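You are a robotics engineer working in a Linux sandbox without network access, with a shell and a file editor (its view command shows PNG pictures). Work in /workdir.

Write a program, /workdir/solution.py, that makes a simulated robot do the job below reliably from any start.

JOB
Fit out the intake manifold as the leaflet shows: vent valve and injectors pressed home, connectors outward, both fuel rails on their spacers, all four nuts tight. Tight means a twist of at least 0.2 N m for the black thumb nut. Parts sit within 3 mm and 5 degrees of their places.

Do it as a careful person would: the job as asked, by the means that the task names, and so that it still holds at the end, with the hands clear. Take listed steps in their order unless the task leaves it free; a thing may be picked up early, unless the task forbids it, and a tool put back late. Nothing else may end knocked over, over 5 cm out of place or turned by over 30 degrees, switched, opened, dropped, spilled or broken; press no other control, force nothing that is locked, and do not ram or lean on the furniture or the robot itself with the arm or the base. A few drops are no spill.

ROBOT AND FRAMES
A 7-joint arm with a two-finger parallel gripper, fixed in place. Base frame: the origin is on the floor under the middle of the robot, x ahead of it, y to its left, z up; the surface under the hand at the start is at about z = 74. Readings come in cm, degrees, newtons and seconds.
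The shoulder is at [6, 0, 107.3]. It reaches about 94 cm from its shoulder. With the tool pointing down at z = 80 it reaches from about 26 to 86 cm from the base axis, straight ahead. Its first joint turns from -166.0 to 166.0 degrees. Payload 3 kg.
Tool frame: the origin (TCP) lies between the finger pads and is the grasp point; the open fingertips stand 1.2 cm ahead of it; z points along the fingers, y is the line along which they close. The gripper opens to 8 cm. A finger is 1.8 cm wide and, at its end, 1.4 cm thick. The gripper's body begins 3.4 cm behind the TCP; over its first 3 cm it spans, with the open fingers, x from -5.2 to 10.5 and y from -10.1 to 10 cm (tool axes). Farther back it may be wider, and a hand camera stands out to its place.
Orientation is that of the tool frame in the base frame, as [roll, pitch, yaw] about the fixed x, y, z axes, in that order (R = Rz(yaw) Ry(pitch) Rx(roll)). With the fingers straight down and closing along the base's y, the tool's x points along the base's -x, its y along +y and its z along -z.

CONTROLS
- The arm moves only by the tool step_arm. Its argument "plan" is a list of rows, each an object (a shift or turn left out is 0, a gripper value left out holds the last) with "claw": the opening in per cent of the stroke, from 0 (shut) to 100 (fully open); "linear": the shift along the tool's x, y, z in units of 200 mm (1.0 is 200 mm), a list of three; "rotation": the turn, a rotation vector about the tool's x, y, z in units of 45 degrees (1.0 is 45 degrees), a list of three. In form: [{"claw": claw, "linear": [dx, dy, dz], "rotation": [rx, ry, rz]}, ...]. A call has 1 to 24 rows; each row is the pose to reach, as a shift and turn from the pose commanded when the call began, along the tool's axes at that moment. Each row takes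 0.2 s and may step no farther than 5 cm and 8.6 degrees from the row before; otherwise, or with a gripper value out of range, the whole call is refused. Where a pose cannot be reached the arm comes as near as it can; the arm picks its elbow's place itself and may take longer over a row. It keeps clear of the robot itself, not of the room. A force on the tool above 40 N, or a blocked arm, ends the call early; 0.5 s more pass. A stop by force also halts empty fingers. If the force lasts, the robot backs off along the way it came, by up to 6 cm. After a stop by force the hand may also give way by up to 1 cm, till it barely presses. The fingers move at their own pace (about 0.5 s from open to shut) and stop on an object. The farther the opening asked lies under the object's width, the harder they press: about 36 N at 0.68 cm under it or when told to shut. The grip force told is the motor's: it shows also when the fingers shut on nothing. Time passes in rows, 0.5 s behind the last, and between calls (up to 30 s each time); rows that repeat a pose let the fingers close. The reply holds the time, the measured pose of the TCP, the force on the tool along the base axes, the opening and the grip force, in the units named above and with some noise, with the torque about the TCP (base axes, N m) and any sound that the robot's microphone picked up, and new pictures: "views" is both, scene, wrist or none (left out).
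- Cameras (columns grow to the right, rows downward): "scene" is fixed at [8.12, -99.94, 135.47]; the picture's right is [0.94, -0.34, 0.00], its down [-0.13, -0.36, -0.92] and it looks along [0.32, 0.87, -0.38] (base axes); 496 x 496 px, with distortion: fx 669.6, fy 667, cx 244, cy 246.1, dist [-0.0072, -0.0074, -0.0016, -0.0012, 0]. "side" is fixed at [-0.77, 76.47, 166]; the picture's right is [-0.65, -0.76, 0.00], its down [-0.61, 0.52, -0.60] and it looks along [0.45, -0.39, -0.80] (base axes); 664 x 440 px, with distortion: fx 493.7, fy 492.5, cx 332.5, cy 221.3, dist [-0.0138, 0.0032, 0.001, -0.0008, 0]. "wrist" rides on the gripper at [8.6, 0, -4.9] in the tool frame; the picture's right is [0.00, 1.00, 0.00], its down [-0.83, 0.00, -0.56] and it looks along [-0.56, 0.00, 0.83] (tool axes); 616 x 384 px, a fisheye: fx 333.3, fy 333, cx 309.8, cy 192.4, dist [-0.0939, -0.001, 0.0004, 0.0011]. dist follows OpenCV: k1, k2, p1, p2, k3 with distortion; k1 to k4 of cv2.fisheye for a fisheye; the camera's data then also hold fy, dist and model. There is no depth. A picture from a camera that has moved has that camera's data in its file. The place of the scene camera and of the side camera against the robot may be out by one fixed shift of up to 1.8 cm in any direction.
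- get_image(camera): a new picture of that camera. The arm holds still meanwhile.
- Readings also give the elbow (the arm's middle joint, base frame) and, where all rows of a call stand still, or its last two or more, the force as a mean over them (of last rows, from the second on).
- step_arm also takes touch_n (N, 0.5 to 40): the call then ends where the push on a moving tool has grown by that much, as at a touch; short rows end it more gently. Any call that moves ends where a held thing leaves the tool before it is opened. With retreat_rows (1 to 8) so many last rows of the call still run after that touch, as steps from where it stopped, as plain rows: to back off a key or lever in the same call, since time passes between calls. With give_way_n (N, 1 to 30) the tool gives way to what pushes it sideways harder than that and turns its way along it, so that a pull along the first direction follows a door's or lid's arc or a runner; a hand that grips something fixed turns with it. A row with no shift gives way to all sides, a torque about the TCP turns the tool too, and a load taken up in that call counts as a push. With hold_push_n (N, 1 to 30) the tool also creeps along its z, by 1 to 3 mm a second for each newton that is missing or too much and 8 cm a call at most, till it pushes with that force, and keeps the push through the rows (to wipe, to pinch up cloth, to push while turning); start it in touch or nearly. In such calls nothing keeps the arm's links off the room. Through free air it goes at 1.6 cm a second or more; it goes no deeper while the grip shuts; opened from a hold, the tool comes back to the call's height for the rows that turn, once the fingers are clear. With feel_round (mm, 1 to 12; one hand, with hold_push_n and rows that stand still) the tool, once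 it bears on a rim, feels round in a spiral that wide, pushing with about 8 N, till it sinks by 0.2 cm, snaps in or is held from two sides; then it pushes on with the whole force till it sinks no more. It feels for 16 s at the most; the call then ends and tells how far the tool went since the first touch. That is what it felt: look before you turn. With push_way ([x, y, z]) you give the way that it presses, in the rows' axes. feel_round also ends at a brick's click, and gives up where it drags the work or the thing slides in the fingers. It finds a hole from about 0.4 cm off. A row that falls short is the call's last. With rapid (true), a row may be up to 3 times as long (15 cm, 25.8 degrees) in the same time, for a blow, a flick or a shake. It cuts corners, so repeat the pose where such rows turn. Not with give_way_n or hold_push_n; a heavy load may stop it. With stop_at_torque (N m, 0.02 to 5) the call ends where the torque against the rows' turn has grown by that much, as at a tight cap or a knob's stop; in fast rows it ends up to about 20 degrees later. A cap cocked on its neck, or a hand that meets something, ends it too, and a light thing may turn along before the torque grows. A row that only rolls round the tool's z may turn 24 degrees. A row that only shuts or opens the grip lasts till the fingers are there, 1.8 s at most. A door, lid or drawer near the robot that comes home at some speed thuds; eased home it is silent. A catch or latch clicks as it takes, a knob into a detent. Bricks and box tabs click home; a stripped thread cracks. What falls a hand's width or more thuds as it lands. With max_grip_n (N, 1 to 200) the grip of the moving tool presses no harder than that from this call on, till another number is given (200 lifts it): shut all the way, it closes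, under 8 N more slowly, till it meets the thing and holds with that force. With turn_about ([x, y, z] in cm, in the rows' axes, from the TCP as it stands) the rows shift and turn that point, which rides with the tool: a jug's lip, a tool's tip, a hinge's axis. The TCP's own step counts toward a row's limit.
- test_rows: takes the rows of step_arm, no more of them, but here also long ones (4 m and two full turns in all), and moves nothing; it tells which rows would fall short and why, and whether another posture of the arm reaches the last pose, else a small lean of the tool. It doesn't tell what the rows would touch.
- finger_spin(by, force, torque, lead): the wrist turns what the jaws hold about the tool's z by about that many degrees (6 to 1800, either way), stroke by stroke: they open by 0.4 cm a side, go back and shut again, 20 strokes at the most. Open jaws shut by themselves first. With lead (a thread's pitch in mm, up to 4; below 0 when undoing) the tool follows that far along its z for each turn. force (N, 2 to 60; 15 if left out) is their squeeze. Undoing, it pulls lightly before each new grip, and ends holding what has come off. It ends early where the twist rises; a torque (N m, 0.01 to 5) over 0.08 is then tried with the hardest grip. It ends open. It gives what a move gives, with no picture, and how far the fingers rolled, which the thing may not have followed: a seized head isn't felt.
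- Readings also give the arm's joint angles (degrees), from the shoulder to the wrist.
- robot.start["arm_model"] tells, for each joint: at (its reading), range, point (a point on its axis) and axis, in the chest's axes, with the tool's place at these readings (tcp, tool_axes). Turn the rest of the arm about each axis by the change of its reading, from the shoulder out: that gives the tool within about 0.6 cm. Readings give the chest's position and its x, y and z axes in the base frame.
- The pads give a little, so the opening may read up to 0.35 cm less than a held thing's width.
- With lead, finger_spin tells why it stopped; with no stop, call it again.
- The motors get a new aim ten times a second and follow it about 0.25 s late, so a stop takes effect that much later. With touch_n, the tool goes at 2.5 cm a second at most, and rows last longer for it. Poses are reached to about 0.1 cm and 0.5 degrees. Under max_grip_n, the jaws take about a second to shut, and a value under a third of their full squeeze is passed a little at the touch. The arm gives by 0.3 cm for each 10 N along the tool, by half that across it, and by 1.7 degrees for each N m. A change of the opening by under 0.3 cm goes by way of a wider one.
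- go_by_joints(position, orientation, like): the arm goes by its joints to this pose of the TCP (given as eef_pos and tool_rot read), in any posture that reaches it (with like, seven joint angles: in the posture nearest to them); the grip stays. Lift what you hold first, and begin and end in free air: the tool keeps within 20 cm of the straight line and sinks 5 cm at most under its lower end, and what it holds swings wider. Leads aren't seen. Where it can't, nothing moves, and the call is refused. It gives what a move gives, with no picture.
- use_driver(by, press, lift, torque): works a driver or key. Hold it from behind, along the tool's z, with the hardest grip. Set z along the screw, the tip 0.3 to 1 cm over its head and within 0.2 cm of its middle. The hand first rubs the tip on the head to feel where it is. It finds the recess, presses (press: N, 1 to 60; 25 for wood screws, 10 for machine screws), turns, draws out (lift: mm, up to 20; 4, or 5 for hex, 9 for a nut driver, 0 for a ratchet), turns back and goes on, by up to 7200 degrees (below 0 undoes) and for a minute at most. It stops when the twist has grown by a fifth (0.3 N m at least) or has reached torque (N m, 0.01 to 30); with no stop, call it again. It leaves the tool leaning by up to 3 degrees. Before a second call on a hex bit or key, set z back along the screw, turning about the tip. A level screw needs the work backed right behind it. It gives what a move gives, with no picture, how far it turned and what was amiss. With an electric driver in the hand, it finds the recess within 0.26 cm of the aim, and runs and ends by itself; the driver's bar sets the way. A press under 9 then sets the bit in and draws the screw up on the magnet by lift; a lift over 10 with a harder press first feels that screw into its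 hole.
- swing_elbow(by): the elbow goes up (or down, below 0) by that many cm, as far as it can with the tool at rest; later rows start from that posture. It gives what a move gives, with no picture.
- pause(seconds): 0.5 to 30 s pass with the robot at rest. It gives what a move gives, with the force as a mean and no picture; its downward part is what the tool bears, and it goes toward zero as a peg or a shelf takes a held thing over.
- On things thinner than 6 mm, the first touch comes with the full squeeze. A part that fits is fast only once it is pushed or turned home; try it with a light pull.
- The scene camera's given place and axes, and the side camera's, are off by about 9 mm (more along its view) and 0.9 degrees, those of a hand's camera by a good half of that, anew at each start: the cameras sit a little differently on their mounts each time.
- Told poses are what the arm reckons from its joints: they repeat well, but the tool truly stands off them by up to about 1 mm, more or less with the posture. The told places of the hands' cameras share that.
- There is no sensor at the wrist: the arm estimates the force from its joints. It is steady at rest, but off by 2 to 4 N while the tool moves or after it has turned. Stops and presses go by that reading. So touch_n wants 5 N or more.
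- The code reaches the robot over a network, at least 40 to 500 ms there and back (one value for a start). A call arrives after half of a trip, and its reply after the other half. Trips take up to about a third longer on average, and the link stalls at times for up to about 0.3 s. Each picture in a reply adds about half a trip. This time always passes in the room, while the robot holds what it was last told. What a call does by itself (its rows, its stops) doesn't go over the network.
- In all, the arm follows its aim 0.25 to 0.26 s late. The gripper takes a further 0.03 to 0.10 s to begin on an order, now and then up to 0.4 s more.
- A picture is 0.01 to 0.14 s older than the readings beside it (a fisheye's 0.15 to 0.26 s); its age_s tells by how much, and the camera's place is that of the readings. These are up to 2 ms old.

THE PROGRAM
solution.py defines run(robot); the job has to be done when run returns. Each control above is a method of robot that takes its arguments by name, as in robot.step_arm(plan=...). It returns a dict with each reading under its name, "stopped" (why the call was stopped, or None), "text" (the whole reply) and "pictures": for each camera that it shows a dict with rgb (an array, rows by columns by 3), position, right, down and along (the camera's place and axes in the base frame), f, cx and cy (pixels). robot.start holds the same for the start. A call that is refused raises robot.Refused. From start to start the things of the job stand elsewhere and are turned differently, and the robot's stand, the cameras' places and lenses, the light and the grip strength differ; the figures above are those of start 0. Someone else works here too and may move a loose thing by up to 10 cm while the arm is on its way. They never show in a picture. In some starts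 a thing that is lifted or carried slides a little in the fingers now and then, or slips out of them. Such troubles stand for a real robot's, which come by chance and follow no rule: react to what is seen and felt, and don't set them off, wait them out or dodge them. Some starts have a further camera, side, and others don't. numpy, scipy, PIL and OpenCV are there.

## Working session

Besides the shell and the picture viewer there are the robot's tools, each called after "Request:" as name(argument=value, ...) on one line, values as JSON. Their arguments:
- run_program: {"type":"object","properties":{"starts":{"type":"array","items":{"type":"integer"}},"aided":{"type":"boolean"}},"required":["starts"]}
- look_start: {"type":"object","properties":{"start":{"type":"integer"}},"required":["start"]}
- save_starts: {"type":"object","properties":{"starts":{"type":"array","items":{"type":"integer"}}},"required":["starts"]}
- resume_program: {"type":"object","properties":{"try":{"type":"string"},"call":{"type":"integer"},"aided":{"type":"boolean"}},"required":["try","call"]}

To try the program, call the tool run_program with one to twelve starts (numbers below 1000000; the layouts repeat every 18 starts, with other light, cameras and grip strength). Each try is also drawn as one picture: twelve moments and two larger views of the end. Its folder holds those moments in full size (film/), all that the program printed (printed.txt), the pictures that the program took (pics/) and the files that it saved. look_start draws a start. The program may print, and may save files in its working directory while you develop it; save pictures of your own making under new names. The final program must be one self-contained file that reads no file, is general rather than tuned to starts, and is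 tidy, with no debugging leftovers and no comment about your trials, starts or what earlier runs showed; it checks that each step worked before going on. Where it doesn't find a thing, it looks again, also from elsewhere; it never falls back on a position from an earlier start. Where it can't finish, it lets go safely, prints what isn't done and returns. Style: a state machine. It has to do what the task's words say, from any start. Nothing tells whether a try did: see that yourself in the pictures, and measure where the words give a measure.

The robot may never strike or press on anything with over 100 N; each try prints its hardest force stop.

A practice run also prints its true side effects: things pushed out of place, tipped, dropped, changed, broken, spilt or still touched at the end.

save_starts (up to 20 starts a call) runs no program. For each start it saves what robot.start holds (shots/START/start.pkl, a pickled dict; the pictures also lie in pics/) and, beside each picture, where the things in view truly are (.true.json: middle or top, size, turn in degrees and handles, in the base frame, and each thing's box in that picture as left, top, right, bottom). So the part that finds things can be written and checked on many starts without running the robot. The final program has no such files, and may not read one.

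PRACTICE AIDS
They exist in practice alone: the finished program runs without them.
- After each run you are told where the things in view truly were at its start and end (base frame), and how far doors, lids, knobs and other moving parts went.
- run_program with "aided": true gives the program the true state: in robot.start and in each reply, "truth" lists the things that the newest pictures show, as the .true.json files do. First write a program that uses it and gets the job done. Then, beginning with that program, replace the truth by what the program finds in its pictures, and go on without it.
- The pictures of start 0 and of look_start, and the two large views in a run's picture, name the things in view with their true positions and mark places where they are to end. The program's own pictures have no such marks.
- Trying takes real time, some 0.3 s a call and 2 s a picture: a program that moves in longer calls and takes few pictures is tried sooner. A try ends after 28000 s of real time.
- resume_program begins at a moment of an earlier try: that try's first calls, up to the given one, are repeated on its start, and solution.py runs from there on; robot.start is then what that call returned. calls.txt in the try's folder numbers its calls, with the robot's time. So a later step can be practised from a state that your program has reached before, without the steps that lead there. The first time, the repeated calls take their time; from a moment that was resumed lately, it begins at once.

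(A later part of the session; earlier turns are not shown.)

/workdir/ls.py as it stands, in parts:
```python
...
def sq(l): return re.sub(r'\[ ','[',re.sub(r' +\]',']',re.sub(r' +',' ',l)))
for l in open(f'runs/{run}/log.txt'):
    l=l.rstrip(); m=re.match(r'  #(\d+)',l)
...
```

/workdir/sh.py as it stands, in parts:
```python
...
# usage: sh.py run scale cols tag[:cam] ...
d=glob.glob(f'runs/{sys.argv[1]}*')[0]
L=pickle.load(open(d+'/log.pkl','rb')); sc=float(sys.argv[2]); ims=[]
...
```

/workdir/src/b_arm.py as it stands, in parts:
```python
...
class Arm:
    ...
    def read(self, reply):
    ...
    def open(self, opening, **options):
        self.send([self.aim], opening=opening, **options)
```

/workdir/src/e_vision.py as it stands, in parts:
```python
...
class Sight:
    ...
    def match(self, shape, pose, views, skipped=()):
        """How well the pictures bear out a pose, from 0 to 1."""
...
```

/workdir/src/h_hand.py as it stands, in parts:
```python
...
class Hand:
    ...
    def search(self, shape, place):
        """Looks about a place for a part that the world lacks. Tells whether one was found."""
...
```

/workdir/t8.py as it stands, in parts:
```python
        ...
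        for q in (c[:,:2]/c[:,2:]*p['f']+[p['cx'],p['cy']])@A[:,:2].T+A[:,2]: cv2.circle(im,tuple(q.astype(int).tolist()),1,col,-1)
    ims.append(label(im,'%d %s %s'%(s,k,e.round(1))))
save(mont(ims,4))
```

Request:
run_program(starts=[13,15,16,17,1,7,14,8], aided=true)

```text
start 13: the program ran to its end; ended at 1367 s after 464 calls; force stops 0; side effects: none; picture: runs/015_start13/film.png
truly, at the start (base frame, cm): rail spacer middle [67.2, -23.2, 75.5], turned -89.0 degrees; rail spacer middle [40.7, -48.1, 75.5], turned -178.0 degrees; rail spacer middle [46.6, -27.6, 75.5], turned 177.0 degrees; rail spacer middle [50.6, -32.9, 76.3], turned -143.0 degrees; fuel rail middle [72.2, 16.8, 75.2], turned -90.0 degrees; fuel rail middle [72.3, -35.8, 75.2], turned -91.0 degrees; fuel injector middle [36.4, 3.0, 74.9], turned -178.0 degrees; fuel injector middle [32.6, 14.2, 74.9], turned 1.0 degrees; fuel injector middle [66.2, 11.4, 74.9], turned 63.0 degrees; fuel injector middle [34.0, 29.1, 74.9], turned 12.0 degrees; fuel injector middle [62.0, 30.1, 74.9], turned -21.0 degrees; fuel injector middle [66.9, 4.1, 74.9], turned -11.0 degrees; fuel injector middle [80.3, 21.2, 74.9], turned 7.0 degrees; fuel injector middle [63.9, 18.3, 74.9], turned 70.0 degrees; black thumb nut middle [36.2, -16.7, 74.8], turned -17.0 degrees; black thumb nut middle [64.1, -33.8, 74.8], turned -50.0 degrees
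truly, at the end (base frame, cm): rail spacer middle [67.2, -23.2, 75.5], turned -89.0 degrees; rail spacer middle [40.7, -48.1, 75.5], turned -178.0 degrees; rail spacer middle [46.5, -28.3, 75.5], turned 170.0 degrees; rail spacer middle [50.6, -32.9, 76.3], turned -143.0 degrees; fuel rail middle [72.2, 16.8, 75.2], turned -90.0 degrees; fuel rail middle [72.3, -35.8, 75.2], turned -91.0 degrees; fuel injector middle [40.0, -22.8, 82.3], turned -90.0 degrees; fuel injector middle [62.0, -11.6, 82.3], turned 89.0 degrees; fuel injector middle [62.0, -22.7, 82.3], turned 92.0 degrees; fuel injector middle [40.0, -11.6, 82.3], turned -90.0 degrees; fuel injector middle [40.0, 10.8, 82.3], turned -91.0 degrees; fuel injector middle [62.0, 10.7, 82.3], turned 88.0 degrees; fuel injector middle [62.0, -0.4, 82.3], turned 91.0 degrees; fuel injector middle [40.0, -0.4, 82.3], turned -92.0 degrees; black thumb nut middle [36.2, -16.7, 74.8], turned -17.0 degrees; black thumb nut middle [64.1, -33.8, 74.8], turned -50.0 degrees
Not done: 4 x spacer, 2 x fuel rail, 4 x nut

start 15: the program ran to its end; ended at 2172 s after 608 calls; force stops 0; side effects: none; picture: runs/015_start15/film.png
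truly, at the start (base frame, cm): rail spacer middle [36.3, -33.1, 75.5], turned -39.0 degrees; rail spacer middle [50.0, -47.7, 76.3], turned -170.0 degrees; rail spacer middle [35.7, -59.3, 75.5], turned 97.0 degrees; rail spacer middle [33.0, -41.1, 75.5], turned -36.0 degrees; fuel rail middle [73.9, -0.8, 75.2], turned -89.0 degrees; fuel rail middle [72.7, -48.5, 75.2], turned 94.0 degrees; fuel injector middle [35.2, -4.8, 74.9], turned 166.0 degrees; fuel injector middle [45.2, 21.9, 74.9], turned -8.0 degrees; fuel injector middle [54.6, 21.6, 74.9], turned -97.0 degrees; fuel injector middle [32.3, 6.3, 74.9], turned 20.0 degrees; fuel injector middle [34.5, -14.9, 74.9], turned -57.0 degrees; fuel injector middle [65.4, 1.9, 74.9], turned 77.0 degrees; fuel injector middle [65.6, -4.6, 74.9], turned -40.0 degrees; fuel injector middle [66.0, 11.1, 74.9], turned -122.0 degrees; black thumb nut middle [63.5, -58.8, 74.8], turned -11.0 degrees; black thumb nut middle [64.5, -48.3, 74.8], turned -108.0 degrees
truly, at the end (base frame, cm): rail spacer middle [58.8, -32.2, 84.5], turned 87.0 degrees; rail spacer middle [43.2, -32.2, 84.5], turned -171.0 degrees; rail spacer middle [43.3, -9.8, 84.5], turned -81.0 degrees; rail spacer middle [58.8, -9.9, 84.5], turned 24.0 degrees; fuel rail middle [41.9, -21.0, 85.6], turned -90.0 degrees; fuel rail middle [60.1, -21.0, 85.6], turned 90.0 degrees; fuel injector middle [40.0, -4.2, 82.3], turned -92.0 degrees; fuel injector middle [62.0, -4.3, 82.3], turned 88.0 degrees; fuel injector middle [40.0, -15.4, 82.3], turned -90.0 degrees; fuel injector middle [62.0, -15.4, 82.3], turned 91.0 degrees; fuel injector middle [40.0, -26.6, 82.3], turned -90.0 degrees; fuel injector middle [62.0, -37.7, 82.3], turned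 92.0 degrees; fuel injector middle [62.0, -26.6, 82.3], turned 89.0 degrees; fuel injector middle [40.0, -37.8, 82.3], turned -91.0 degrees; black thumb nut middle [43.2, -9.8, 87.6], turned 75.0 degrees; black thumb nut middle [43.2, -32.2, 87.6], turned -133.0 degrees
The manifold is fitted out.

start 16: the program ran to its end; ended at 2127 s after 601 calls; force stops 1, the hardest at 40 N; side effects: none; picture: runs/015_start16/film.png
truly, at the start (base frame, cm): rail spacer middle [77.8, -2.1, 76.3], turned 103.0 degrees; rail spacer middle [81.7, -24.5, 75.5], turned -42.0 degrees; rail spacer middle [67.4, -10.8, 75.5], turned -52.0 degrees; rail spacer middle [89.2, -6.1, 75.5], turned -146.0 degrees; fuel rail middle [50.3, 59.5, 75.2], turned 137.0 degrees; fuel rail middle [87.6, 17.5, 75.2], turned -49.0 degrees; fuel injector middle [38.6, 17.7, 74.9], turned -90.0 degrees; fuel injector middle [50.0, 53.5, 74.9], turned 118.0 degrees; fuel injector middle [32.1, 27.8, 74.9], turned -37.0 degrees; fuel injector middle [30.6, 22.6, 74.9], turned -168.0 degrees; fuel injector middle [26.7, 28.7, 75.7], turned 140.0 degrees; fuel injector middle [31.3, 56.1, 74.9], turned 156.0 degrees; fuel injector middle [18.1, 43.1, 74.9], turned -45.0 degrees; fuel injector middle [57.3, 42.9, 74.9], turned -137.0 degrees; black thumb nut middle [59.4, 0.1, 74.8], turned 60.0 degrees; black thumb nut middle [47.1, 7.7, 74.8], turned -69.0 degrees
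truly, at the end (base frame, cm): rail spacer middle [60.4, 7.8, 84.5], turned 115.0 degrees; rail spacer middle [44.6, 23.6, 84.5], turned 13.0 degrees; rail spacer middle [55.5, 34.7, 84.5], turned 1.0 degrees; rail spacer middle [71.3, 18.9, 84.5], turned -114.0 degrees; fuel rail middle [64.4, 27.7, 85.6], turned 135.0 degrees; fuel rail middle [51.5, 14.8, 85.6], turned -45.0 degrees; fuel injector middle [53.9, 40.9, 82.3], turned 136.0 degrees; fuel injector middle [62.1, 1.5, 82.3], turned -44.0 degrees; fuel injector middle [77.7, 17.1, 82.3], turned 133.0 degrees; fuel injector middle [61.8, 33.0, 82.3], turned 135.0 degrees; fuel injector middle [69.7, 25.0, 82.3], turned 134.0 degrees; fuel injector middle [54.2, 9.4, 82.3], turned -42.0 degrees; fuel injector middle [38.3, 25.3, 82.3], turned -47.0 degrees; fuel injector middle [46.2, 17.4, 82.3], turned -45.0 degrees; black thumb nut middle [55.6, 34.6, 87.6], turned -16.0 degrees; black thumb nut middle [71.4, 18.8, 87.6], turned -88.0 degrees
The manifold is fitted out.

start 17: the program ran to its end; ended at 2262 s after 571 calls; force stops 0; side effects: none; picture: runs/015_start17/film.png
truly, at the start (base frame, cm): rail spacer middle [65.5, -22.1, 75.5], turned 162.0 degrees; rail spacer middle [65.6, 0.8, 75.5], turned 77.0 degrees; rail spacer middle [33.7, -25.5, 75.5], turned 180.0 degrees; rail spacer middle [65.6, -26.9, 75.5], turned -105.0 degrees; fuel rail middle [72.2, 26.8, 75.2], turned -90.0 degrees; fuel rail middle [71.5, -17.0, 75.2], turned -91.0 degrees; fuel injector middle [58.8, 27.1, 74.9], turned 84.0 degrees; fuel injector middle [32.7, 13.2, 75.5], turned -172.0 degrees; fuel injector middle [32.4, 32.0, 74.9], turned 71.0 degrees; fuel injector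 middle [63.8, 49.3, 74.9], turned 39.0 degrees; fuel injector middle [52.9, 42.8, 74.9], turned 112.0 degrees; fuel injector middle [83.2, 32.7, 74.9], turned -48.0 degrees; fuel injector middle [62.9, 37.2, 74.9], turned 1.0 degrees; fuel injector middle [65.3, 26.7, 74.9], turned -2.0 degrees; black thumb nut middle [64.3, -31.6, 74.8], turned 29.0 degrees; black thumb nut middle [60.5, -37.9, 74.8], turned -113.0 degrees
truly, at the end (base frame, cm): rail spacer middle [58.8, 15.2, 84.5], turned -155.0 degrees; rail spacer middle [58.8, -7.2, 84.5], turned 70.0 degrees; rail spacer middle [43.2, 15.2, 84.5], turned -105.0 degrees; rail spacer middle [43.2, -7.2, 84.5], turned -98.0 degrees; fuel rail middle [42.0, 4.0, 85.6], turned -90.0 degrees; fuel rail middle [60.1, 4.0, 85.6], turned 90.0 degrees; fuel injector middle [40.0, -12.7, 82.3], turned -92.0 degrees; fuel injector middle [62.0, -1.6, 82.3], turned 92.0 degrees; fuel injector middle [62.0, 9.6, 82.3], turned 89.0 degrees; fuel injector middle [40.0, 9.6, 82.3], turned -92.0 degrees; fuel injector middle [40.0, 20.8, 82.3], turned -90.0 degrees; fuel injector middle [62.0, 20.8, 82.3], turned 92.0 degrees; fuel injector middle [40.0, -1.6, 82.3], turned -92.0 degrees; fuel injector middle [62.0, -12.8, 82.3], turned 89.0 degrees; black thumb nut middle [43.2, 15.2, 87.6], turned 54.0 degrees; black thumb nut middle [58.8, -7.2, 87.6], turned -106.0 degrees
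The manifold is fitted out.

start 1: the program ran to its end; ended at 2842 s after 628 calls; force stops 0; side effects: none; picture: runs/015_start1/film.png
truly, at the start (base frame, cm): rail spacer middle [64.3, 4.5, 75.5], turned 89.0 degrees; rail spacer middle [68.8, 24.7, 74.8], turned -127.0 degrees; rail spacer middle [70.3, 18.3, 75.5], turned 167.0 degrees; rail spacer middle [49.8, 6.7, 75.5], turned -60.0 degrees; fuel rail middle [39.1, 70.0, 75.2], turned -45.0 degrees; fuel rail middle [74.1, 35.0, 75.2], turned -45.0 degrees; fuel injector middle [18.2, 39.1, 74.9], turned 15.0 degrees; fuel injector middle [32.0, 61.5, 76.9], turned 32.0 degrees; fuel injector middle [4.1, 71.6, 74.9], turned 2.0 degrees; fuel injector middle [21.1, 76.8, 74.9], turned 7.0 degrees; fuel injector middle [13.1, 67.4, 74.9], turned 131.0 degrees; fuel injector middle [28.7, 72.4, 74.9], turned 134.0 degrees; fuel injector middle [8.8, 46.8, 74.9], turned -53.0 degrees; fuel injector middle [41.4, 78.9, 74.9], turned -91.0 degrees; black thumb nut middle [26.3, 28.6, 74.8], turned -56.0 degrees; black thumb nut middle [42.8, 10.5, 74.8], turned -11.0 degrees
truly, at the end (base frame, cm): rail spacer middle [42.6, 25.5, 84.5], turned 132.0 degrees; rail spacer middle [53.7, 36.6, 84.5], turned -168.0 degrees; rail spacer middle [26.9, 41.3, 84.5], turned -140.0 degrees; rail spacer middle [37.9, 52.3, 84.5], turned -11.0 degrees; fuel rail middle [33.9, 32.5, 85.6], turned -45.0 degrees; fuel rail middle [46.7, 45.3, 85.6], turned 135.0 degrees; fuel injector middle [28.6, 35.0, 82.3], turned -45.0 degrees; fuel injector middle [36.5, 27.1, 82.3], turned -44.0 degrees; fuel injector middle [44.4, 19.2, 82.3], turned -45.0 degrees; fuel injector middle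 [52.1, 42.7, 82.3], turned 135.0 degrees; fuel injector middle [20.6, 43.0, 82.3], turned -47.0 degrees; fuel injector middle [44.1, 50.6, 82.3], turned 135.0 degrees; fuel injector middle [60.0, 34.8, 82.3], turned 135.0 degrees; fuel injector middle [36.2, 58.5, 82.3], turned 135.0 degrees; black thumb nut middle [37.9, 52.3, 87.6], turned -79.0 degrees; black thumb nut middle [42.7, 25.5, 87.6], turned -16.0 degrees
The manifold is fitted out.

start 7: the program ran to its end; ended at 2236 s after 575 calls; force stops 0; side effects: none; picture: runs/015_start7/film.png
truly, at the start (base frame, cm): rail spacer middle [76.5, 45.4, 75.5], turned 50.0 degrees; rail spacer middle [57.8, 30.5, 76.3], turned 118.0 degrees; rail spacer middle [49.0, 61.5, 75.5], turned -169.0 degrees; rail spacer middle [53.0, 5.9, 75.5], turned -142.0 degrees; fuel rail middle [29.2, 77.2, 75.2], turned -56.0 degrees; fuel rail middle [65.6, 40.9, 75.2], turned -45.0 degrees; fuel injector middle [-5.0, 68.7, 74.9], turned -32.0 degrees; fuel injector middle [6.4, 74.9, 74.9], turned 137.0 degrees; fuel injector middle [9.9, 47.1, 74.9], turned -179.0 degrees; fuel injector middle [12.1, 43.8, 74.9], turned 157.0 degrees; fuel injector middle [18.0, 36.4, 74.9], turned -21.0 degrees; fuel injector middle [0.5, 52.4, 74.9], turned 134.0 degrees; fuel injector middle [22.1, 76.8, 75.7], turned -46.0 degrees; fuel injector middle [22.7, 66.8, 75.5], turned -20.0 degrees; black thumb nut middle [61.5, 24.8, 75.6], turned 149.0 degrees; black thumb nut middle [47.0, 6.1, 74.8], turned -176.0 degrees
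truly, at the end (base frame, cm): rail spacer middle [46.7, 43.6, 84.5], turned 49.0 degrees; rail spacer middle [30.9, 59.3, 84.5], turned 169.0 degrees; rail spacer middle [19.9, 48.3, 84.5], turned -148.0 degrees; rail spacer middle [35.6, 32.5, 84.5], turned -102.0 degrees; fuel rail middle [26.9, 39.6, 85.6], turned -45.0 degrees; fuel rail middle [39.6, 52.4, 85.6], turned 135.0 degrees; fuel injector middle [21.5, 42.1, 82.3], turned -47.0 degrees; fuel injector middle [29.2, 65.6, 82.3], turned 136.0 degrees; fuel injector middle [29.4, 34.2, 82.3], turned -44.0 degrees; fuel injector middle [52.9, 41.9, 82.3], turned 136.0 degrees; fuel injector middle [13.6, 50.0, 82.3], turned -46.0 degrees; fuel injector middle [37.1, 57.7, 82.3], turned 133.0 degrees; fuel injector middle [37.3, 26.3, 82.3], turned -46.0 degrees; fuel injector middle [45.0, 49.8, 82.3], turned 134.0 degrees; black thumb nut middle [19.8, 48.3, 87.6], turned 160.0 degrees; black thumb nut middle [46.7, 43.6, 87.6], turned -169.0 degrees
The manifold is fitted out.

start 14: the program ran to its end; ended at 1199 s after 415 calls; force stops 0; side effects: none; picture: runs/015_start14/film.png
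truly, at the start (base frame, cm): rail spacer middle [73.0, 22.4, 75.5], turned -172.0 degrees; rail spacer middle [53.5, -3.6, 75.5], turned -98.0 degrees; rail spacer middle [65.2, 4.2, 75.5], turned 68.0 degrees; rail spacer middle [67.3, 8.0, 75.5], turned -139.0 degrees; fuel rail middle [47.9, 55.3, 75.2], turned -49.0 degrees; fuel rail middle [83.8, 19.9, 75.2], turned -47.0 degrees; fuel injector middle [31.6, 17.3, 74.9], turned 160.0 degrees; fuel injector middle [10.3, 34.0, 74.9], turned -167.0 degrees; fuel injector middle [14.2, 49.0, 74.9], turned -111.0 degrees; fuel injector middle [17.8, 30.0, 74.9], turned 62.0 degrees; fuel injector middle [35.8, 42.7, 76.8], turned 173.0 degrees; fuel injector middle [27.8, 57.6, 74.9], turned 128.0 degrees; fuel injector middle [24.6, 25.9, 74.9], turned 141.0 degrees; fuel injector middle [39.6, 50.3, 74.9], turned 32.0 degrees; black thumb nut middle [84.6, 9.8, 74.8], turned 167.0 degrees; black thumb nut middle [76.3, 18.0, 74.8], turned 50.0 degrees
truly, at the end (base frame, cm): rail spacer middle [53.2, 7.8, 84.5], turned 177.0 degrees; rail spacer middle [48.6, 34.6, 84.5], turned -34.0 degrees; rail spacer middle [64.3, 18.8, 84.5], turned 96.0 degrees; rail spacer middle [67.3, 8.0, 75.5], turned -139.0 degrees; fuel rail middle [47.9, 55.3, 75.2], turned -49.0 degrees; fuel rail middle [83.8, 19.9, 75.2], turned -47.0 degrees; fuel injector middle [47.1, 9.5, 82.3], turned -44.0 degrees; fuel injector middle [55.0, 1.5, 82.3], turned -44.0 degrees; fuel injector middle [46.9, 40.9, 82.3], turned 135.0 degrees; fuel injector middle [54.8, 32.9, 82.3], turned 133.0 degrees; fuel injector middle [62.7, 25.1, 82.3], turned 136.0 degrees; fuel injector middle [39.2, 17.4, 82.3], turned -44.0 degrees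; fuel injector middle [70.5, 17.2, 82.3], turned 137.0 degrees; fuel injector middle [31.3, 25.3, 82.3], turned -45.0 degrees; black thumb nut middle [84.6, 9.8, 74.8], turned 167.0 degrees; black thumb nut middle [19.8, 52.3, 74.8], turned 50.0 degrees
Not done: 1 x spacer, 2 x fuel rail, 4 x nut

start 8: the program ran to its end; ended at 2270 s after 586 calls; force stops 0; side effects: none; picture: runs/015_start8/film.png
truly, at the start (base frame, cm): rail spacer middle [87.6, -2.6, 75.5], turned 100.0 degrees; rail spacer middle [81.6, 9.4, 75.5], turned 96.0 degrees; rail spacer middle [63.7, 27.9, 75.5], turned -18.0 degrees; rail spacer middle [78.7, 14.2, 75.5], turned 152.0 degrees; fuel rail middle [53.8, 48.2, 75.2], turned -45.0 degrees; fuel rail middle [84.6, 15.6, 75.2], turned -44.0 degrees; fuel injector middle [26.8, 47.4, 74.9], turned -142.0 degrees; fuel injector middle [39.2, 52.9, 74.9], turned -175.0 degrees; fuel injector middle [19.8, 42.6, 74.9], turned 143.0 degrees; fuel injector middle [35.3, 15.8, 74.9], turned 74.0 degrees; fuel injector middle [18.5, 29.3, 74.9], turned 87.0 degrees; fuel injector middle [54.9, 38.0, 74.9], turned -170.0 degrees; fuel injector middle [45.5, 43.7, 74.9], turned -34.0 degrees; fuel injector middle [26.5, 56.8, 74.9], turned 30.0 degrees; black thumb nut middle [41.6, 8.1, 74.8], turned 118.0 degrees; black thumb nut middle [65.8, -5.6, 75.6], turned 153.0 degrees
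truly, at the end (base frame, cm): rail spacer middle [67.9, 15.3, 84.5], turned 113.0 degrees; rail spacer middle [41.0, 20.1, 84.5], turned 120.0 degrees; rail spacer middle [52.1, 31.1, 84.5], turned -7.0 degrees; rail spacer middle [56.8, 4.2, 84.5], turned 169.0 degrees; fuel rail middle [60.9, 24.0, 85.6], turned 135.0 degrees; fuel rail middle [48.1, 11.2, 85.6], turned -45.0 degrees; fuel injector middle [50.4, 37.3, 82.3], turned 136.0 degrees; fuel injector middle [58.3, 29.4, 82.3], turned 138.0 degrees; fuel injector middle [58.5, -2.0, 82.3], turned -45.0 degrees; fuel injector middle [66.2, 21.5, 82.3], turned 137.0 degrees; fuel injector middle [74.1, 13.6, 82.3], turned 137.0 degrees; fuel injector middle [50.6, 5.9, 82.3], turned -46.0 degrees; fuel injector middle [34.8, 21.7, 82.3], turned -46.0 degrees; fuel injector middle [42.7, 13.8, 82.3], turned -45.0 degrees; black thumb nut middle [52.1, 31.1, 87.6], turned -143.0 degrees; black thumb nut middle [56.8, 4.2, 87.6], turned 138.0 degrees
The manifold is fitted out.
```

```bash
cd /workdir && cp -r src tmp/src_v2 && cat > an.py <<'E'
import sys,re,glob,collections
# an.py RUNPREFIX : anomalies only
for d in sorted(glob.glob(f'runs/{sys.argv[1]}*')):
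    n=0; C=collections.Counter(); out=[]; cur=''
    for l in open(d+'/log.txt'):
        m=re.match(r'  #(\d+)',l)
        if m: n=int(m[1]); t=re.search(r't=(\d+)/(\d+)',l) or t; continue
        l=re.sub(r'\[ ','[',re.sub(r' +\]',']',re.sub(r' +',' ',l.strip()))); w=l.split()
        if not w: continue
        if w[0]=='==': C[w[1]]+=1; cur=w[1]+':'+w[-2][:3]
        elif w[0] in('SETBACK','Traceback') or l.startswith('home False') or l.startswith('spun False') or 'Error' in l: out.append('   %d %s %s'%(n,cur,l[:130]))
        elif w[0]=='check' and float(w[1])<0.55: out.append('   %d %s %s'%(n,cur,l[:60]))
    print(d[5:],'t=%s/%s'%(t[1],t[2]),' '.join('%s%d'%(k[:4].lower(),C[k]) for k in 'PICK SEARCH SURVEY MOVE_ASIDE TOW ADJUST TIGHTEN RECOVER'.split() if C[k]),open(d+'/printed.txt').read().strip()[-70:]); print('\n'.join(out[:int(sys.argv[2]) if sys.argv[2:] else 12])) if out else 0
E
python3 an.py 015
```

```text
015_start1 t=2842/3464 pick24 sear5 surv1 move3 adju2 tigh10 reco2 The manifold is fitted out.
   152 RIGHT:inj SETBACK the injector slipped out
   235 PICK:inj SETBACK the injector slipped out
   518 TIGHTEN:nut spun False it turns too hard, or the strokes slip, at about 0.22 N m [0.09 0.01 0.89]
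   524 TIGHTEN:nut spun False it turns too hard, or the strokes slip, at about 0.27 N m [0.08 0.03 0.66]
   552 TIGHTEN:nut spun False it turns too hard, or the strokes slip, at about 0.25 N m [0.1 0.07 0.74]
   559 TIGHTEN:nut spun False it turns too hard, or the strokes slip, at about 0.27 N m [0.08 -0. 0.61]
   587 TIGHTEN:nut spun False it turns too hard, or the strokes slip, at about 0.27 N m [0.09 0.02 0.71]
   617 TIGHTEN:nut spun False it turns too hard, or the strokes slip, at about 0.22 N m [0.07 0. 0.7]
015_start13 t=1367/1760 pick41 sear32 surv1 move6 adju2 reco1 Not done: 4 x spacer, 2 x fuel rail, 4 x nut
   438 PICK:spa SETBACK the spacer slipped out
015_start14 t=1199/1687 pick14 sear2 surv4 move2 adju3 Not done: 1 x spacer, 2 x fuel rail, 4 x nut
015_start15 t=2172/2476 pick27 sear8 surv2 move4 adju3 tigh4 reco4 The manifold is fitted out.
   21 FIT:val SETBACK the vent valve slipped out
   306 MOVE_ASIDE:inj SETBACK the injector slipped out
   354 FIT:spa SETBACK the spacer slipped out
   416 FIT:spa SETBACK the spacer slipped out
015_start16 t=2127/2490 pick29 sear10 surv1 move3 adju1 tigh4 reco7 The manifold is fitted out.
   108 RIGHT:inj SETBACK the injector slipped out
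   211 PICK:inj SETBACK the fingers did not get hold of the injector
   221 PICK:inj SETBACK the fingers did not get hold of the injector
   230 PICK:inj SETBACK the fingers did not get hold of the injector
   240 PICK:inj SETBACK the fingers did not get hold of the injector
   249 PICK:inj SETBACK the fingers did not get hold of the injector
   346 PICK:inj SETBACK the fingers did not get hold of the injector
015_start17 t=2262/2513 pick26 sear7 surv1 move5 adju1 tigh6 reco3 The manifold is fitted out.
   83 RIGHT:inj SETBACK the injector slipped out
   257 RIGHT:inj SETBACK the injector slipped out
   307 MOVE_ASIDE:inj SETBACK the injector slipped out
   513 TIGHTEN:nut spun False it turns too hard, or the strokes slip, at about 0.28 N m [-0.01 -0.01 0.79]
   561 TIGHTEN:nut spun False it turns too hard, or the strokes slip, at about 0.26 N m [0.01 0.03 0.81]
015_start7 t=2236/2513 pick24 sear5 surv1 move3 adju1 tigh4 reco2 The manifold is fitted out.
   146 RIGHT:inj SETBACK the injector slipped out
   183 PICK:inj SETBACK the fingers did not get hold of the injector
015_start8 t=2270/2679 pick25 sear6 surv1 move5 adju2 tigh4 reco1 The manifold is fitted out.
   123 RIGHT:inj SETBACK the injector slipped out
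```

View /workdir/runs/015_start15/film.png

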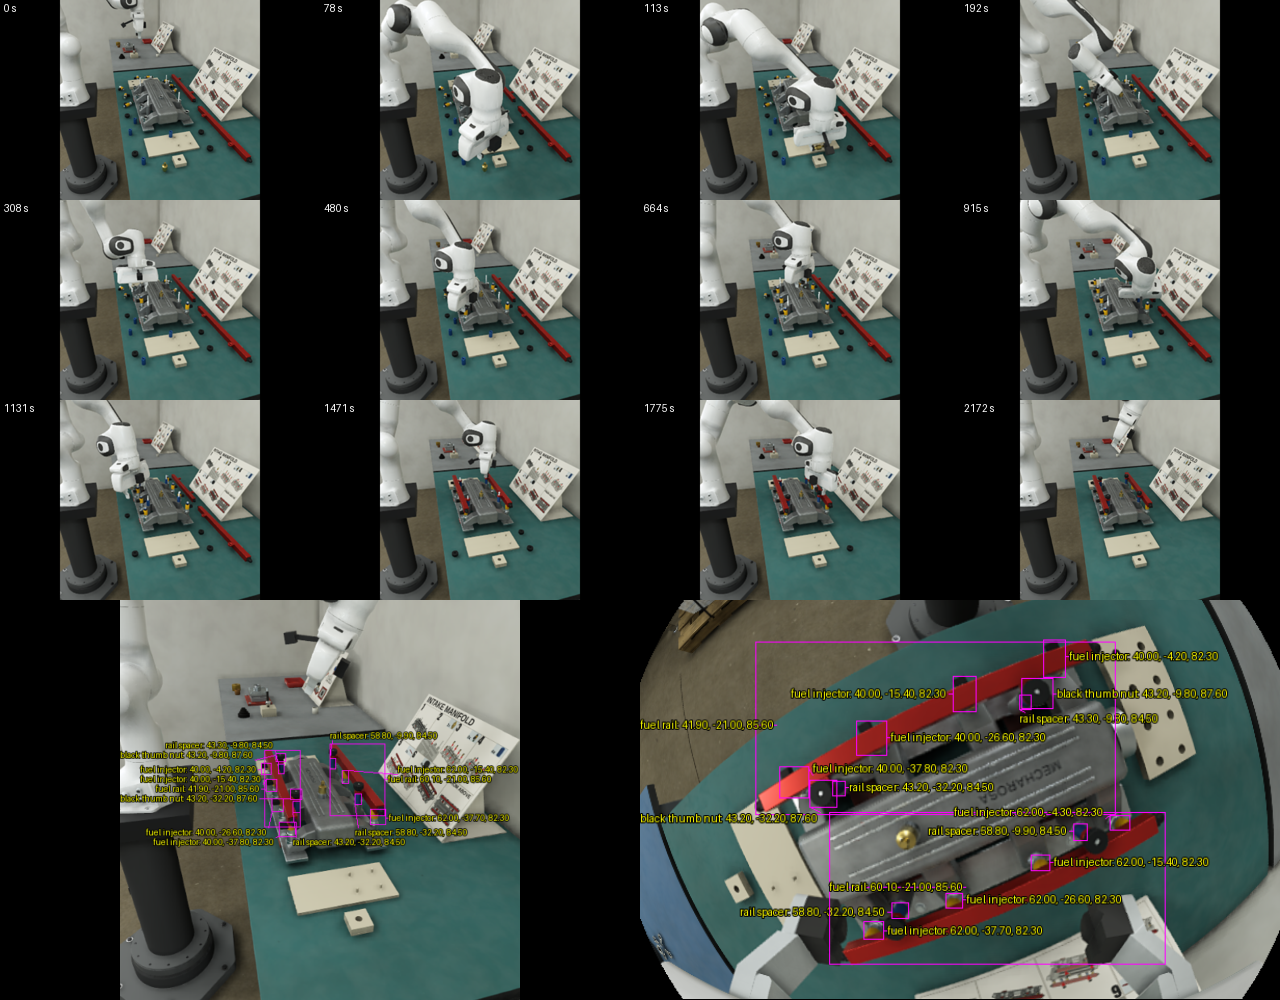

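```bash
cd /workdir && grep -h -A1 "finger_spin" runs/015_start1/log.txt | grep -v '^--' | sed -E "s/finger_spin \{[^}]*\}//; s/'//g" | cut -c1-190 | head -50; grep -h "^check" runs/015_start1/log.txt | tail -10 | cut -c1-120
```

```text
  #516  t=1378/1802(52.2) p=[37.84, 52.36, 89.42] F=[-1.1, -2.4, -1.0] gap=3.92/0  {fingers rolled: 1020.0, strokes: 7}
  #517  t=1438/1861(59.0) p=[37.84, 52.35, 89.37] F=[-2.7, -2.2, -0.2] gap=4.00/0  {fingers rolled: 900.0, strokes: 6}
  #518  t=1473/1900(39.4) p=[37.84, 52.28, 89.2] F=[-0.8, 0.1, -0.5] gap=4.00/0 it turns too hard, or the strokes slip, at about 0.22 N m {fingers rolled: 246.0, strokes: 4}
spun False it turns too hard, or the strokes slip, at about 0.22 N m [0.09 0.01 0.89]
  #524  t=1509/1939(28.2) p=[37.83, 52.3, 88.97] F=[-0.9, 0.5, -1.8] gap=3.97/0 it turns too hard, or the strokes slip, at about 0.27 N m {fingers rolled: 144.0, strokes: 4}
spun False it turns too hard, or the strokes slip, at about 0.27 N m [0.08 0.03 0.66]
  #530  t=1589/2022(74.3) p=[37.85, 52.31, 89.12] F=[-2.2, -2.0, -1.3] gap=4.00/0  {fingers rolled: 1030.0, strokes: 7}
  #531  t=1654/2089(66.6) p=[37.86, 52.26, 89.01] F=[-2.1, -3.4, -1.1] gap=3.92/0  {fingers rolled: 900.0, strokes: 6}
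  #532  t=1699/2129(40.1) p=[37.84, 52.29, 89.08] F=[-2.0, -0.2, -1.5] gap=3.94/0 the twist at the wrist rose to the torque asked for {fingers rolled: 426.0, strokes: 5}
spun True the twist at the wrist rose to the torque asked for [0.09 0.02 0.77]
  #549  t=1796/2202(41.9) p=[42.61, 25.49, 89.37] F=[0.8, -2.9, -1.4] gap=3.92/0  {fingers rolled: 1020.0, strokes: 7}
  #550  t=1865/2274(72.0) p=[42.64, 25.48, 89.03] F=[-0.7, -3.1, -1.0] gap=4.03/0  {fingers rolled: 1080.0, strokes: 7}
  #551  t=1930/2343(68.9) p=[42.67, 25.56, 88.96] F=[0.2, -2.3, -2.0] gap=3.94/0  {fingers rolled: 900.0, strokes: 6}
  #552  t=2002/2413(70.3) p=[42.64, 25.5, 89.05] F=[2.2, 0.7, -1.8] gap=3.97/0 it turns too hard, or the strokes slip, at about 0.25 N m {fingers rolled: 734.0, strokes: 7}
spun False it turns too hard, or the strokes slip, at about 0.25 N m [0.1  0.07 0.74]
  #559  t=2041/2456(32.6) p=[42.62, 25.43, 88.92] F=[0.7, 1.3, -1.4] gap=4.03/0 it turns too hard, or the strokes slip, at about 0.27 N m {fingers rolled: 104.0, strokes: 4}
spun False it turns too hard, or the strokes slip, at about 0.27 N m [ 0.08 -0.    0.61]
  #565  t=2100/2518(52.3) p=[42.63, 25.49, 88.93] F=[1.2, 0.3, -0.4] gap=4.00/0 the twist at the wrist rose to the torque asked for {fingers rolled: 284.0, strokes: 7}
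spun True the twist at the wrist rose to the torque asked for [0.09 0.06 0.62]
  #585  t=2204/2599(42.0) p=[26.78, 41.27, 89.41] F=[0.4, -1.4, 0.0] gap=4.03/0  {fingers rolled: 990.0, strokes: 7}
  #586  t=2264/2657(58.3) p=[26.84, 41.23, 89.09] F=[-1.4, -1.9, 0.0] gap=4.00/0  {fingers rolled: 900.0, strokes: 6}
  #587  t=2308/2707(49.7) p=[26.81, 41.25, 89.02] F=[1.0, 1.4, 1.2] gap=4.00/0 it turns too hard, or the strokes slip, at about 0.27 N m {heard: snap, fingers rolled: 364.0, strokes: 5}
spun False it turns too hard, or the strokes slip, at about 0.27 N m [0.09 0.02 0.71]
  #594  t=2387/2795(78.1) p=[26.81, 41.26, 89.17] F=[-1.2, -2.7, -0.7] gap=4.00/0  {fingers rolled: 990.0, strokes: 7}
  #595  t=2449/2873(78.8) p=[26.77, 41.28, 89.17] F=[-0.3, -3.1, -1.5] gap=3.89/0  {fingers rolled: 900.0, strokes: 6}
  #596  t=2484/2933(59.9) p=[26.82, 41.27, 89.14] F=[2.8, -0.2, 0.3] gap=3.89/0 the twist at the wrist rose to the torque asked for {fingers rolled: 246.0, strokes: 4}
spun True the twist at the wrist rose to the torque asked for [0.1  0.04 0.83]
  #615  t=2587/3050(67.1) p=[53.63, 36.54, 89.33] F=[-3.3, -3.3, 0.2] gap=4.03/0  {fingers rolled: 1070.0, strokes: 7}
  #616  t=2647/3133(83.5) p=[53.65, 36.42, 89.08] F=[-3.0, -3.7, -0.9] gap=4.00/0  {fingers rolled: 900.0, strokes: 6}
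  #617  t=2680/3194(60.8) p=[53.64, 36.47, 89.01] F=[-1.5, 0.2, 0.3] gap=3.97/0 it turns too hard, or the strokes slip, at about 0.22 N m {fingers rolled: 210.0, strokes: 4}
spun False it turns too hard, or the strokes slip, at about 0.22 N m [0.07 0.   0.7 ]
  #623  t=2761/3330(124.3) p=[53.67, 36.43, 89.01] F=[-2.4, -3.9, -0.1] gap=4.00/0  {fingers rolled: 1040.0, strokes: 7}
  #624  t=2832/3453(122.8) p=[53.6, 36.48, 89.16] F=[0.0, -0.3, -1.1] gap=4.00/0 the twist at the wrist rose to the torque asked for {fingers rolled: 750.0, strokes: 7}
spun True the twist at the wrist rose to the torque asked for [0.03 0.01 0.85]
check 0.64 [-0.02  0.06 -0.3 ] [-0.1  0.2  0.1] at [-11.2   7.9  13.4] t0 TRUE [ 0.04 -0.12 -0.19] t0 y-63.0/-45
check 0.69 [-0.08  0.07 -0.32] [0.1 0.2 0.2] at [-11.3   7.9  13.3] t0 TRUE [ 0.06 -0.17 -0.2 ] t0 y-67.0/-45
check 0.69 [-0.04  0.06 -0.3 ] [-0.2  0.3  0. ] at [-11.2   7.9  13.4] t0 TRUE [ 0.04 -0.13 -0.19] t0 y-79.0/-45
check 0.73 [ 0.05 -0.08 -0.21] [ 0.2 -0.2 -0.1] at [11.1 -7.7 13.4] t0 TRUE [-0.02 -0.1  -0.14] t0 y-12.0/135
check 0.73 [ 0.07 -0.09 -0.24] [ 0.  -0.4  0.1] at [11.1 -7.7 13.4] t0 TRUE [-0.   -0.11 -0.16] t0 y-13.0/135
check 0.75 [ 0.04 -0.09 -0.23] [-0.1 -0.1  0.1] at [11.1 -7.7 13.4] t0 TRUE [-0.01 -0.09 -0.15] t0 y-16.0/135
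check 0.77 [ 0.02 -0.04 -0.26] [0.3 0.1 0.2] at [-11.2  -7.8  13.4] t0
check 0.77 [ 0.01 -0.08 -0.26] [-0.2  0.6 -0. ] at [-11.2  -7.7  13.4] t1
check 0.71 [-0.05  0.06 -0.27] [-0.4  0.   0.2] at [11.1  7.9 13.4] t0
check 0.69 [-0.04  0.08 -0.27] [-0.4  0.1 -0.1] at [11.1  7.9 13.4] t0
```

```bash
cd /workdir && for a in "1 149:152" "16 105:108" "17 80:83" "17 254:257" "7 143:146" "8 120:123"; do set -- $a; echo "## $1"; python3 ls.py 015_start$1 $2 v | cut -c1-150 | grep -v '^$'; done
```

```text
## 1
  #149 3 {max_grip_n: 3} p=[57.03 20.82 85.63] F=[.7 3.7 .0] gap=3.57/3
  #150 11 {touch_n: 14} p=[54.79 23.06 86.47] F=[1.5 -.4 -.1] gap=2.90/0 row 11: the held thing left the tool; the commanded pose is
  #151 1 {max_grip_n: 200} p=[54.8 23.06 86.48] F=[1.7 -.5 .2] gap=0.00/16
  #152 5P p=[55.38 22.5 85.6] F=[2.5 -1.2 .4] gap=0.00/16
SETBACK the injector slipped out
== RECOVER injector t=391
## 16
  #105 3 {max_grip_n: 3} p=[74.99 2.85 85.54] F=[2.1 4.1 3.3] gap=3.48/5
  #106 11 {touch_n: 14} p=[72.51 5.33 86.79] F=[.6 -.5 .2] gap=2.38/0 row 11: the held thing left the tool; the commanded pose is
  #107 1 {max_grip_n: 200} p=[72.5 5.33 86.79] F=[.7 -.8 .2] gap=0.00/27
  #108 5P p=[73.14 4.79 85.5] F=[.8 -.1 .8] gap=0.00/27
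SETBACK the injector slipped out
== RECOVER injector t=298
## 17
  #80 15 {touch_n: 7} p=[32.48 13.24 76.47] F=[.5 1.1 -1.0] gap=3.58/0
  #81 1 {max_grip_n: 200} p=[32.48 13.25 76.51] F=[1.4 .0 -.6] gap=1.82/26
  #82 4 p=[32.46 13.21 79.48] F=[.8 -.6 -3.3] gap=1.82/25
== RIGHT injector t=243
  #83 24 p=[35.13 -18.8 85.86] F=[1.9 2.6 -2.1] gap=0.00/19 row 24: the held thing left the tool; the commanded pose is
SETBACK the injector slipped out
== RECOVER injector t=250
## 17
  #254 15 {touch_n: 7} p=[54.17 49.01 75.79] F=[.8 -.6 .8] gap=4.94/0
  #255 1 {max_grip_n: 200} p=[54.16 49.01 75.78] F=[.8 -.4 .9] gap=3.52/25
  #256 4 p=[54.16 49.03 78.8] F=[.0 .0 -1.2] gap=3.52/25
== RIGHT injector t=680
  #257 24 p=[52.25 37.66 79.79] F=[1.9 .7 .8] gap=0.00/19 row 9: the held thing left the tool; the commanded pose is
SETBACK the injector slipped out
== RECOVER injector t=684
## 7
  #143 3 {max_grip_n: 3} p=[51.2 29.16 85.72] F=[-1.9 4.0 -.6] gap=3.54/5
  #144 11 {touch_n: 14} p=[49.02 31.46 86.66] F=[2.1 1.1 .3] gap=2.73/0 row 11: the held thing left the tool; the commanded pose is
  #145 1 {max_grip_n: 200} p=[49.02 31.46 86.67] F=[1.8 1.2 .1] gap=0.00/26
  #146 5P p=[49.59 30.88 85.7] F=[.2 1.5 .5] gap=0.00/26
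SETBACK the injector slipped out
== RECOVER injector t=415
## 8
  #120 3 {max_grip_n: 3} p=[71.22 -.68 84.59] F=[1.7 2.5 -6.1] gap=3.58/6
  #121 11 {touch_n: 14} p=[69.43 1.13 85.65] F=[1.3 -.9 1.1] gap=2.46/0 row 9: the held thing left the tool; the commanded pose is
  #122 1 {max_grip_n: 200} p=[69.43 1.13 85.67] F=[-.5 -2.2 .6] gap=0.00/35
  #123 5P p=[70.01 .54 84.54] F=[1.0 .6 1.4] gap=0.00/35
SETBACK the injector slipped out
== RECOVER injector t=352
```

```bash
cd /workdir && python3 - <<'E'
import re,glob,collections
for d in sorted(glob.glob('runs/015*')):
    C=collections.Counter()
    for l in open(d+'/log.txt'):
        if l.startswith('=='): w=l.split(); cur=w[1]+':'+w[-2][:3]
        m=re.search(r"'heard': '([^']*)'",l)
        if m: C[cur+' '+m[1]]+=1
    print(d,dict(C))
E
python3 ls.py 015_start13 290:470 | cut -c1-200 | head -12; python3 ls.py 015_start13 430:445 n| cut -c1-200;  python3 ls.py 015_start16 200:260 | cut -c1-200;  python3 ls.py 015_start16 205:212 v | cut -c1-200; python3 fv.py 015_start13 confirm:spa 280:350 250 5
```

```text
runs/015_start1 {'FIT:val snap': 1, 'FIT:inj snap': 8, 'ADJUST:inj pop': 2, 'ADJUST:inj snap': 2, 'FIT:inj pop': 1, 'TIGHTEN:nut snap': 1}
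runs/015_start13 {'FIT:val snap': 1, 'FIT:inj snap': 8, 'FIT:inj pop': 2, 'ADJUST:inj pop': 1, 'ADJUST:inj snap': 1}
runs/015_start14 {'FIT:val snap': 1, 'FIT:inj snap': 8}
runs/015_start15 {'FIT:val snap': 1, 'FIT:inj snap': 8, 'FIT:inj pop': 1, 'TIGHTEN:nut snap': 1}
runs/015_start16 {'FIT:val snap': 1, 'FIT:inj snap': 8}
runs/015_start17 {'FIT:val snap': 1, 'FIT:inj snap': 8}
runs/015_start7 {'FIT:val snap': 1, 'FIT:inj snap': 8}
runs/015_start8 {'FIT:val snap': 1, 'FIT:inj snap': 8, 'ADJUST:inj pop': 2, 'ADJUST:inj snap': 2}
 H.77/-19 >c0.3 H.80/-19 [-.01 .02 -.06] snap C.73 [-.1 . -.15] [-.4 .5 -2.7] y88.0/-93
309 inj .77[-36.2 11.1 .7] t90 c9.0 p0 MOVE_ASIDE SEARCH
322 inj .69[-44. 9.9 .9] t89 c1.4 p0 H.74/-18 >c0.4 H.82/-19 [.08 .04 -.17] snap C.70 [.01 .06 -.13] [1.1 -.7 -.6] y-91.0/89
348 spa .00[21.5 -4.3 1.5] t0 .06/1[22.3 -4.1 .8] t91 SEARCH
352 spa .00[21.5 -4.3 1.5] t0 .00/1[22.1 -4.3 1.5] t1 SEARCH
356 spa .00[21.5 -4.3 1.5] t1 .00/1[22.1 -4.3 1.5] t0 SEARCH
360 spa .00[21.6 -4.3 1.5] t0 .09/1[22.1 -4.3 .8] t90 SEARCH
364 spa .00[21.5 -4.3 1.5] t1 .06/1[22.3 -4.1 .8] t91 SEARCH
368 spa .00[21.5 -4.3 1.5] t1 .08/1[22.2 -4.6 1.5] t0 SEARCH
372 spa .00[21.5 -4.3 1.5] t1 .08/1[22.3 -4.1 .8] t90 SEARCH
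376 spa .00[21.5 -4.3 1.5] t1 .00/1[21.5 -4.2 1.5] t0 SEARCH
380 spa .00[21.5 -4.3 1.5] t1 .00/1[22.1 -4.3 1.5] t0 SEARCH

confirm 3 .00 [.03 50.12] at [21.5 -4.3 1.5] t1 TRUE [-.13 .09 .06] t0 y177.0/16
confirm 1 .00 [.1 11.03] at [21.5 -4.2 1.5] t0 TRUE [-.2 -.01 .03] t0 y177.0/-23
== SEARCH spacer t=1262
== CHOOSE spacer t=1270
== PICK spacer t=1270
confirm 3 .69 [.35 .84] at [21.6 -4.2 1.2] t1 TRUE [.02 .03 -.22] t0 y177.0/-31
grasp c2.9 w1.6/2.6 True [21.6 -4.3 2.3] h0 p19 r0
SETBACK the spacer slipped out
== RECOVER spacer t=1290
== SEARCH spacer t=1292
== CHOOSE spacer t=1300
== PICK spacer t=1300
confirm 3 .00 [.05 34.75] at [22.3 -4.4 1.5] t0 TRUE [-.04 .08 .1] t0 y170.0/0
confirm 1 .00 [.7 33.75] at [23. -4.3 1.5] t1 TRUE [.59 -.03 .19] t0 y170.0/-1
== SEARCH spacer t=1308
 [.07 -.04 -.16] snap C.68 [.06 -.1 -.14] [-.6 -.2 .6] y-44.0/135
207 inj .68[37. .7 .9] t90 c3.7 p-19 | SETBACK the fingers did not get hold of the injector SEARCH
216 inj .72[37.1 .8 .9] t89 c4.6 p9 | SETBACK the fingers did not get hold of the injector SEARCH
226 inj .71[37.1 .8 .7] t90 c6.5 p-9r-2 | SETBACK the fingers did not get hold of the injector SEARCH
235 inj .75[37.1 .8 .7] t90 c7.5 p9r4 | SETBACK the fingers did not get hold of the injector SEARCH
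245 inj .73[37.1 .8 .7] t89 c8.9 p-9r-1 | SETBACK the fingers did not get hold of the injector SEARCH
254 inj .69[-39.5 14.2 .9] t91 c2.3 p0

  #205 4 p=[61.98 1.49 88.16] F=[-.9 -1.3 -1.2] gap=4.39/0
== CHECK injector t=509
  #206 11P p=[57.97 1.33 92.66] F=[.1 -.4 -.9] gap=7.98/0
  #207 10P p=[66.43 1.53 92.58] F=[-.6 -.6 .1] gap=7.98/0
check .68 [.06 -.1 -.14] [-.6 -.2 .6] at [16.7 -11. 8.2] t1 TRUE [.04 .01 -.13] t0 y-44.0/135
== CHOOSE injector t=514
== PICK injector t=514
  #208 11P p=[84.17 -4.76 82.4] F=[.5 1.1 -.3] gap=4.58/0
confirm 3 .68 [.16 1.27] at [37. .7 .9] t90 TRUE [-.18 .13 .02] t90 y107.0/-70
grasp c3.7 w3.7/4.6 True [37.4 1.2 1.6] h61 p-19 r0
  #209 4 p=[83.01 -5.15 82.27] F=[-.5 1.9 .3] gap=4.58/0
  #210 15 {touch_n: 7} p=[84.99 -4.59 77.15] F=[-.6 1.7 1.9] gap=4.56/0 row 14: TOUCH ask
  #211 3 p=[82.83 -5.16 82.08] F=[1.1 -.2 -.5] gap=4.58/0
SETBACK the fingers did not get hold of the injector
== RECOVER injector t=524
  #212 3 p=[81.48 -5.49 85.84] F=[.1 .7 -1.4] gap=4.58/0
== SEARCH injector t=526
```

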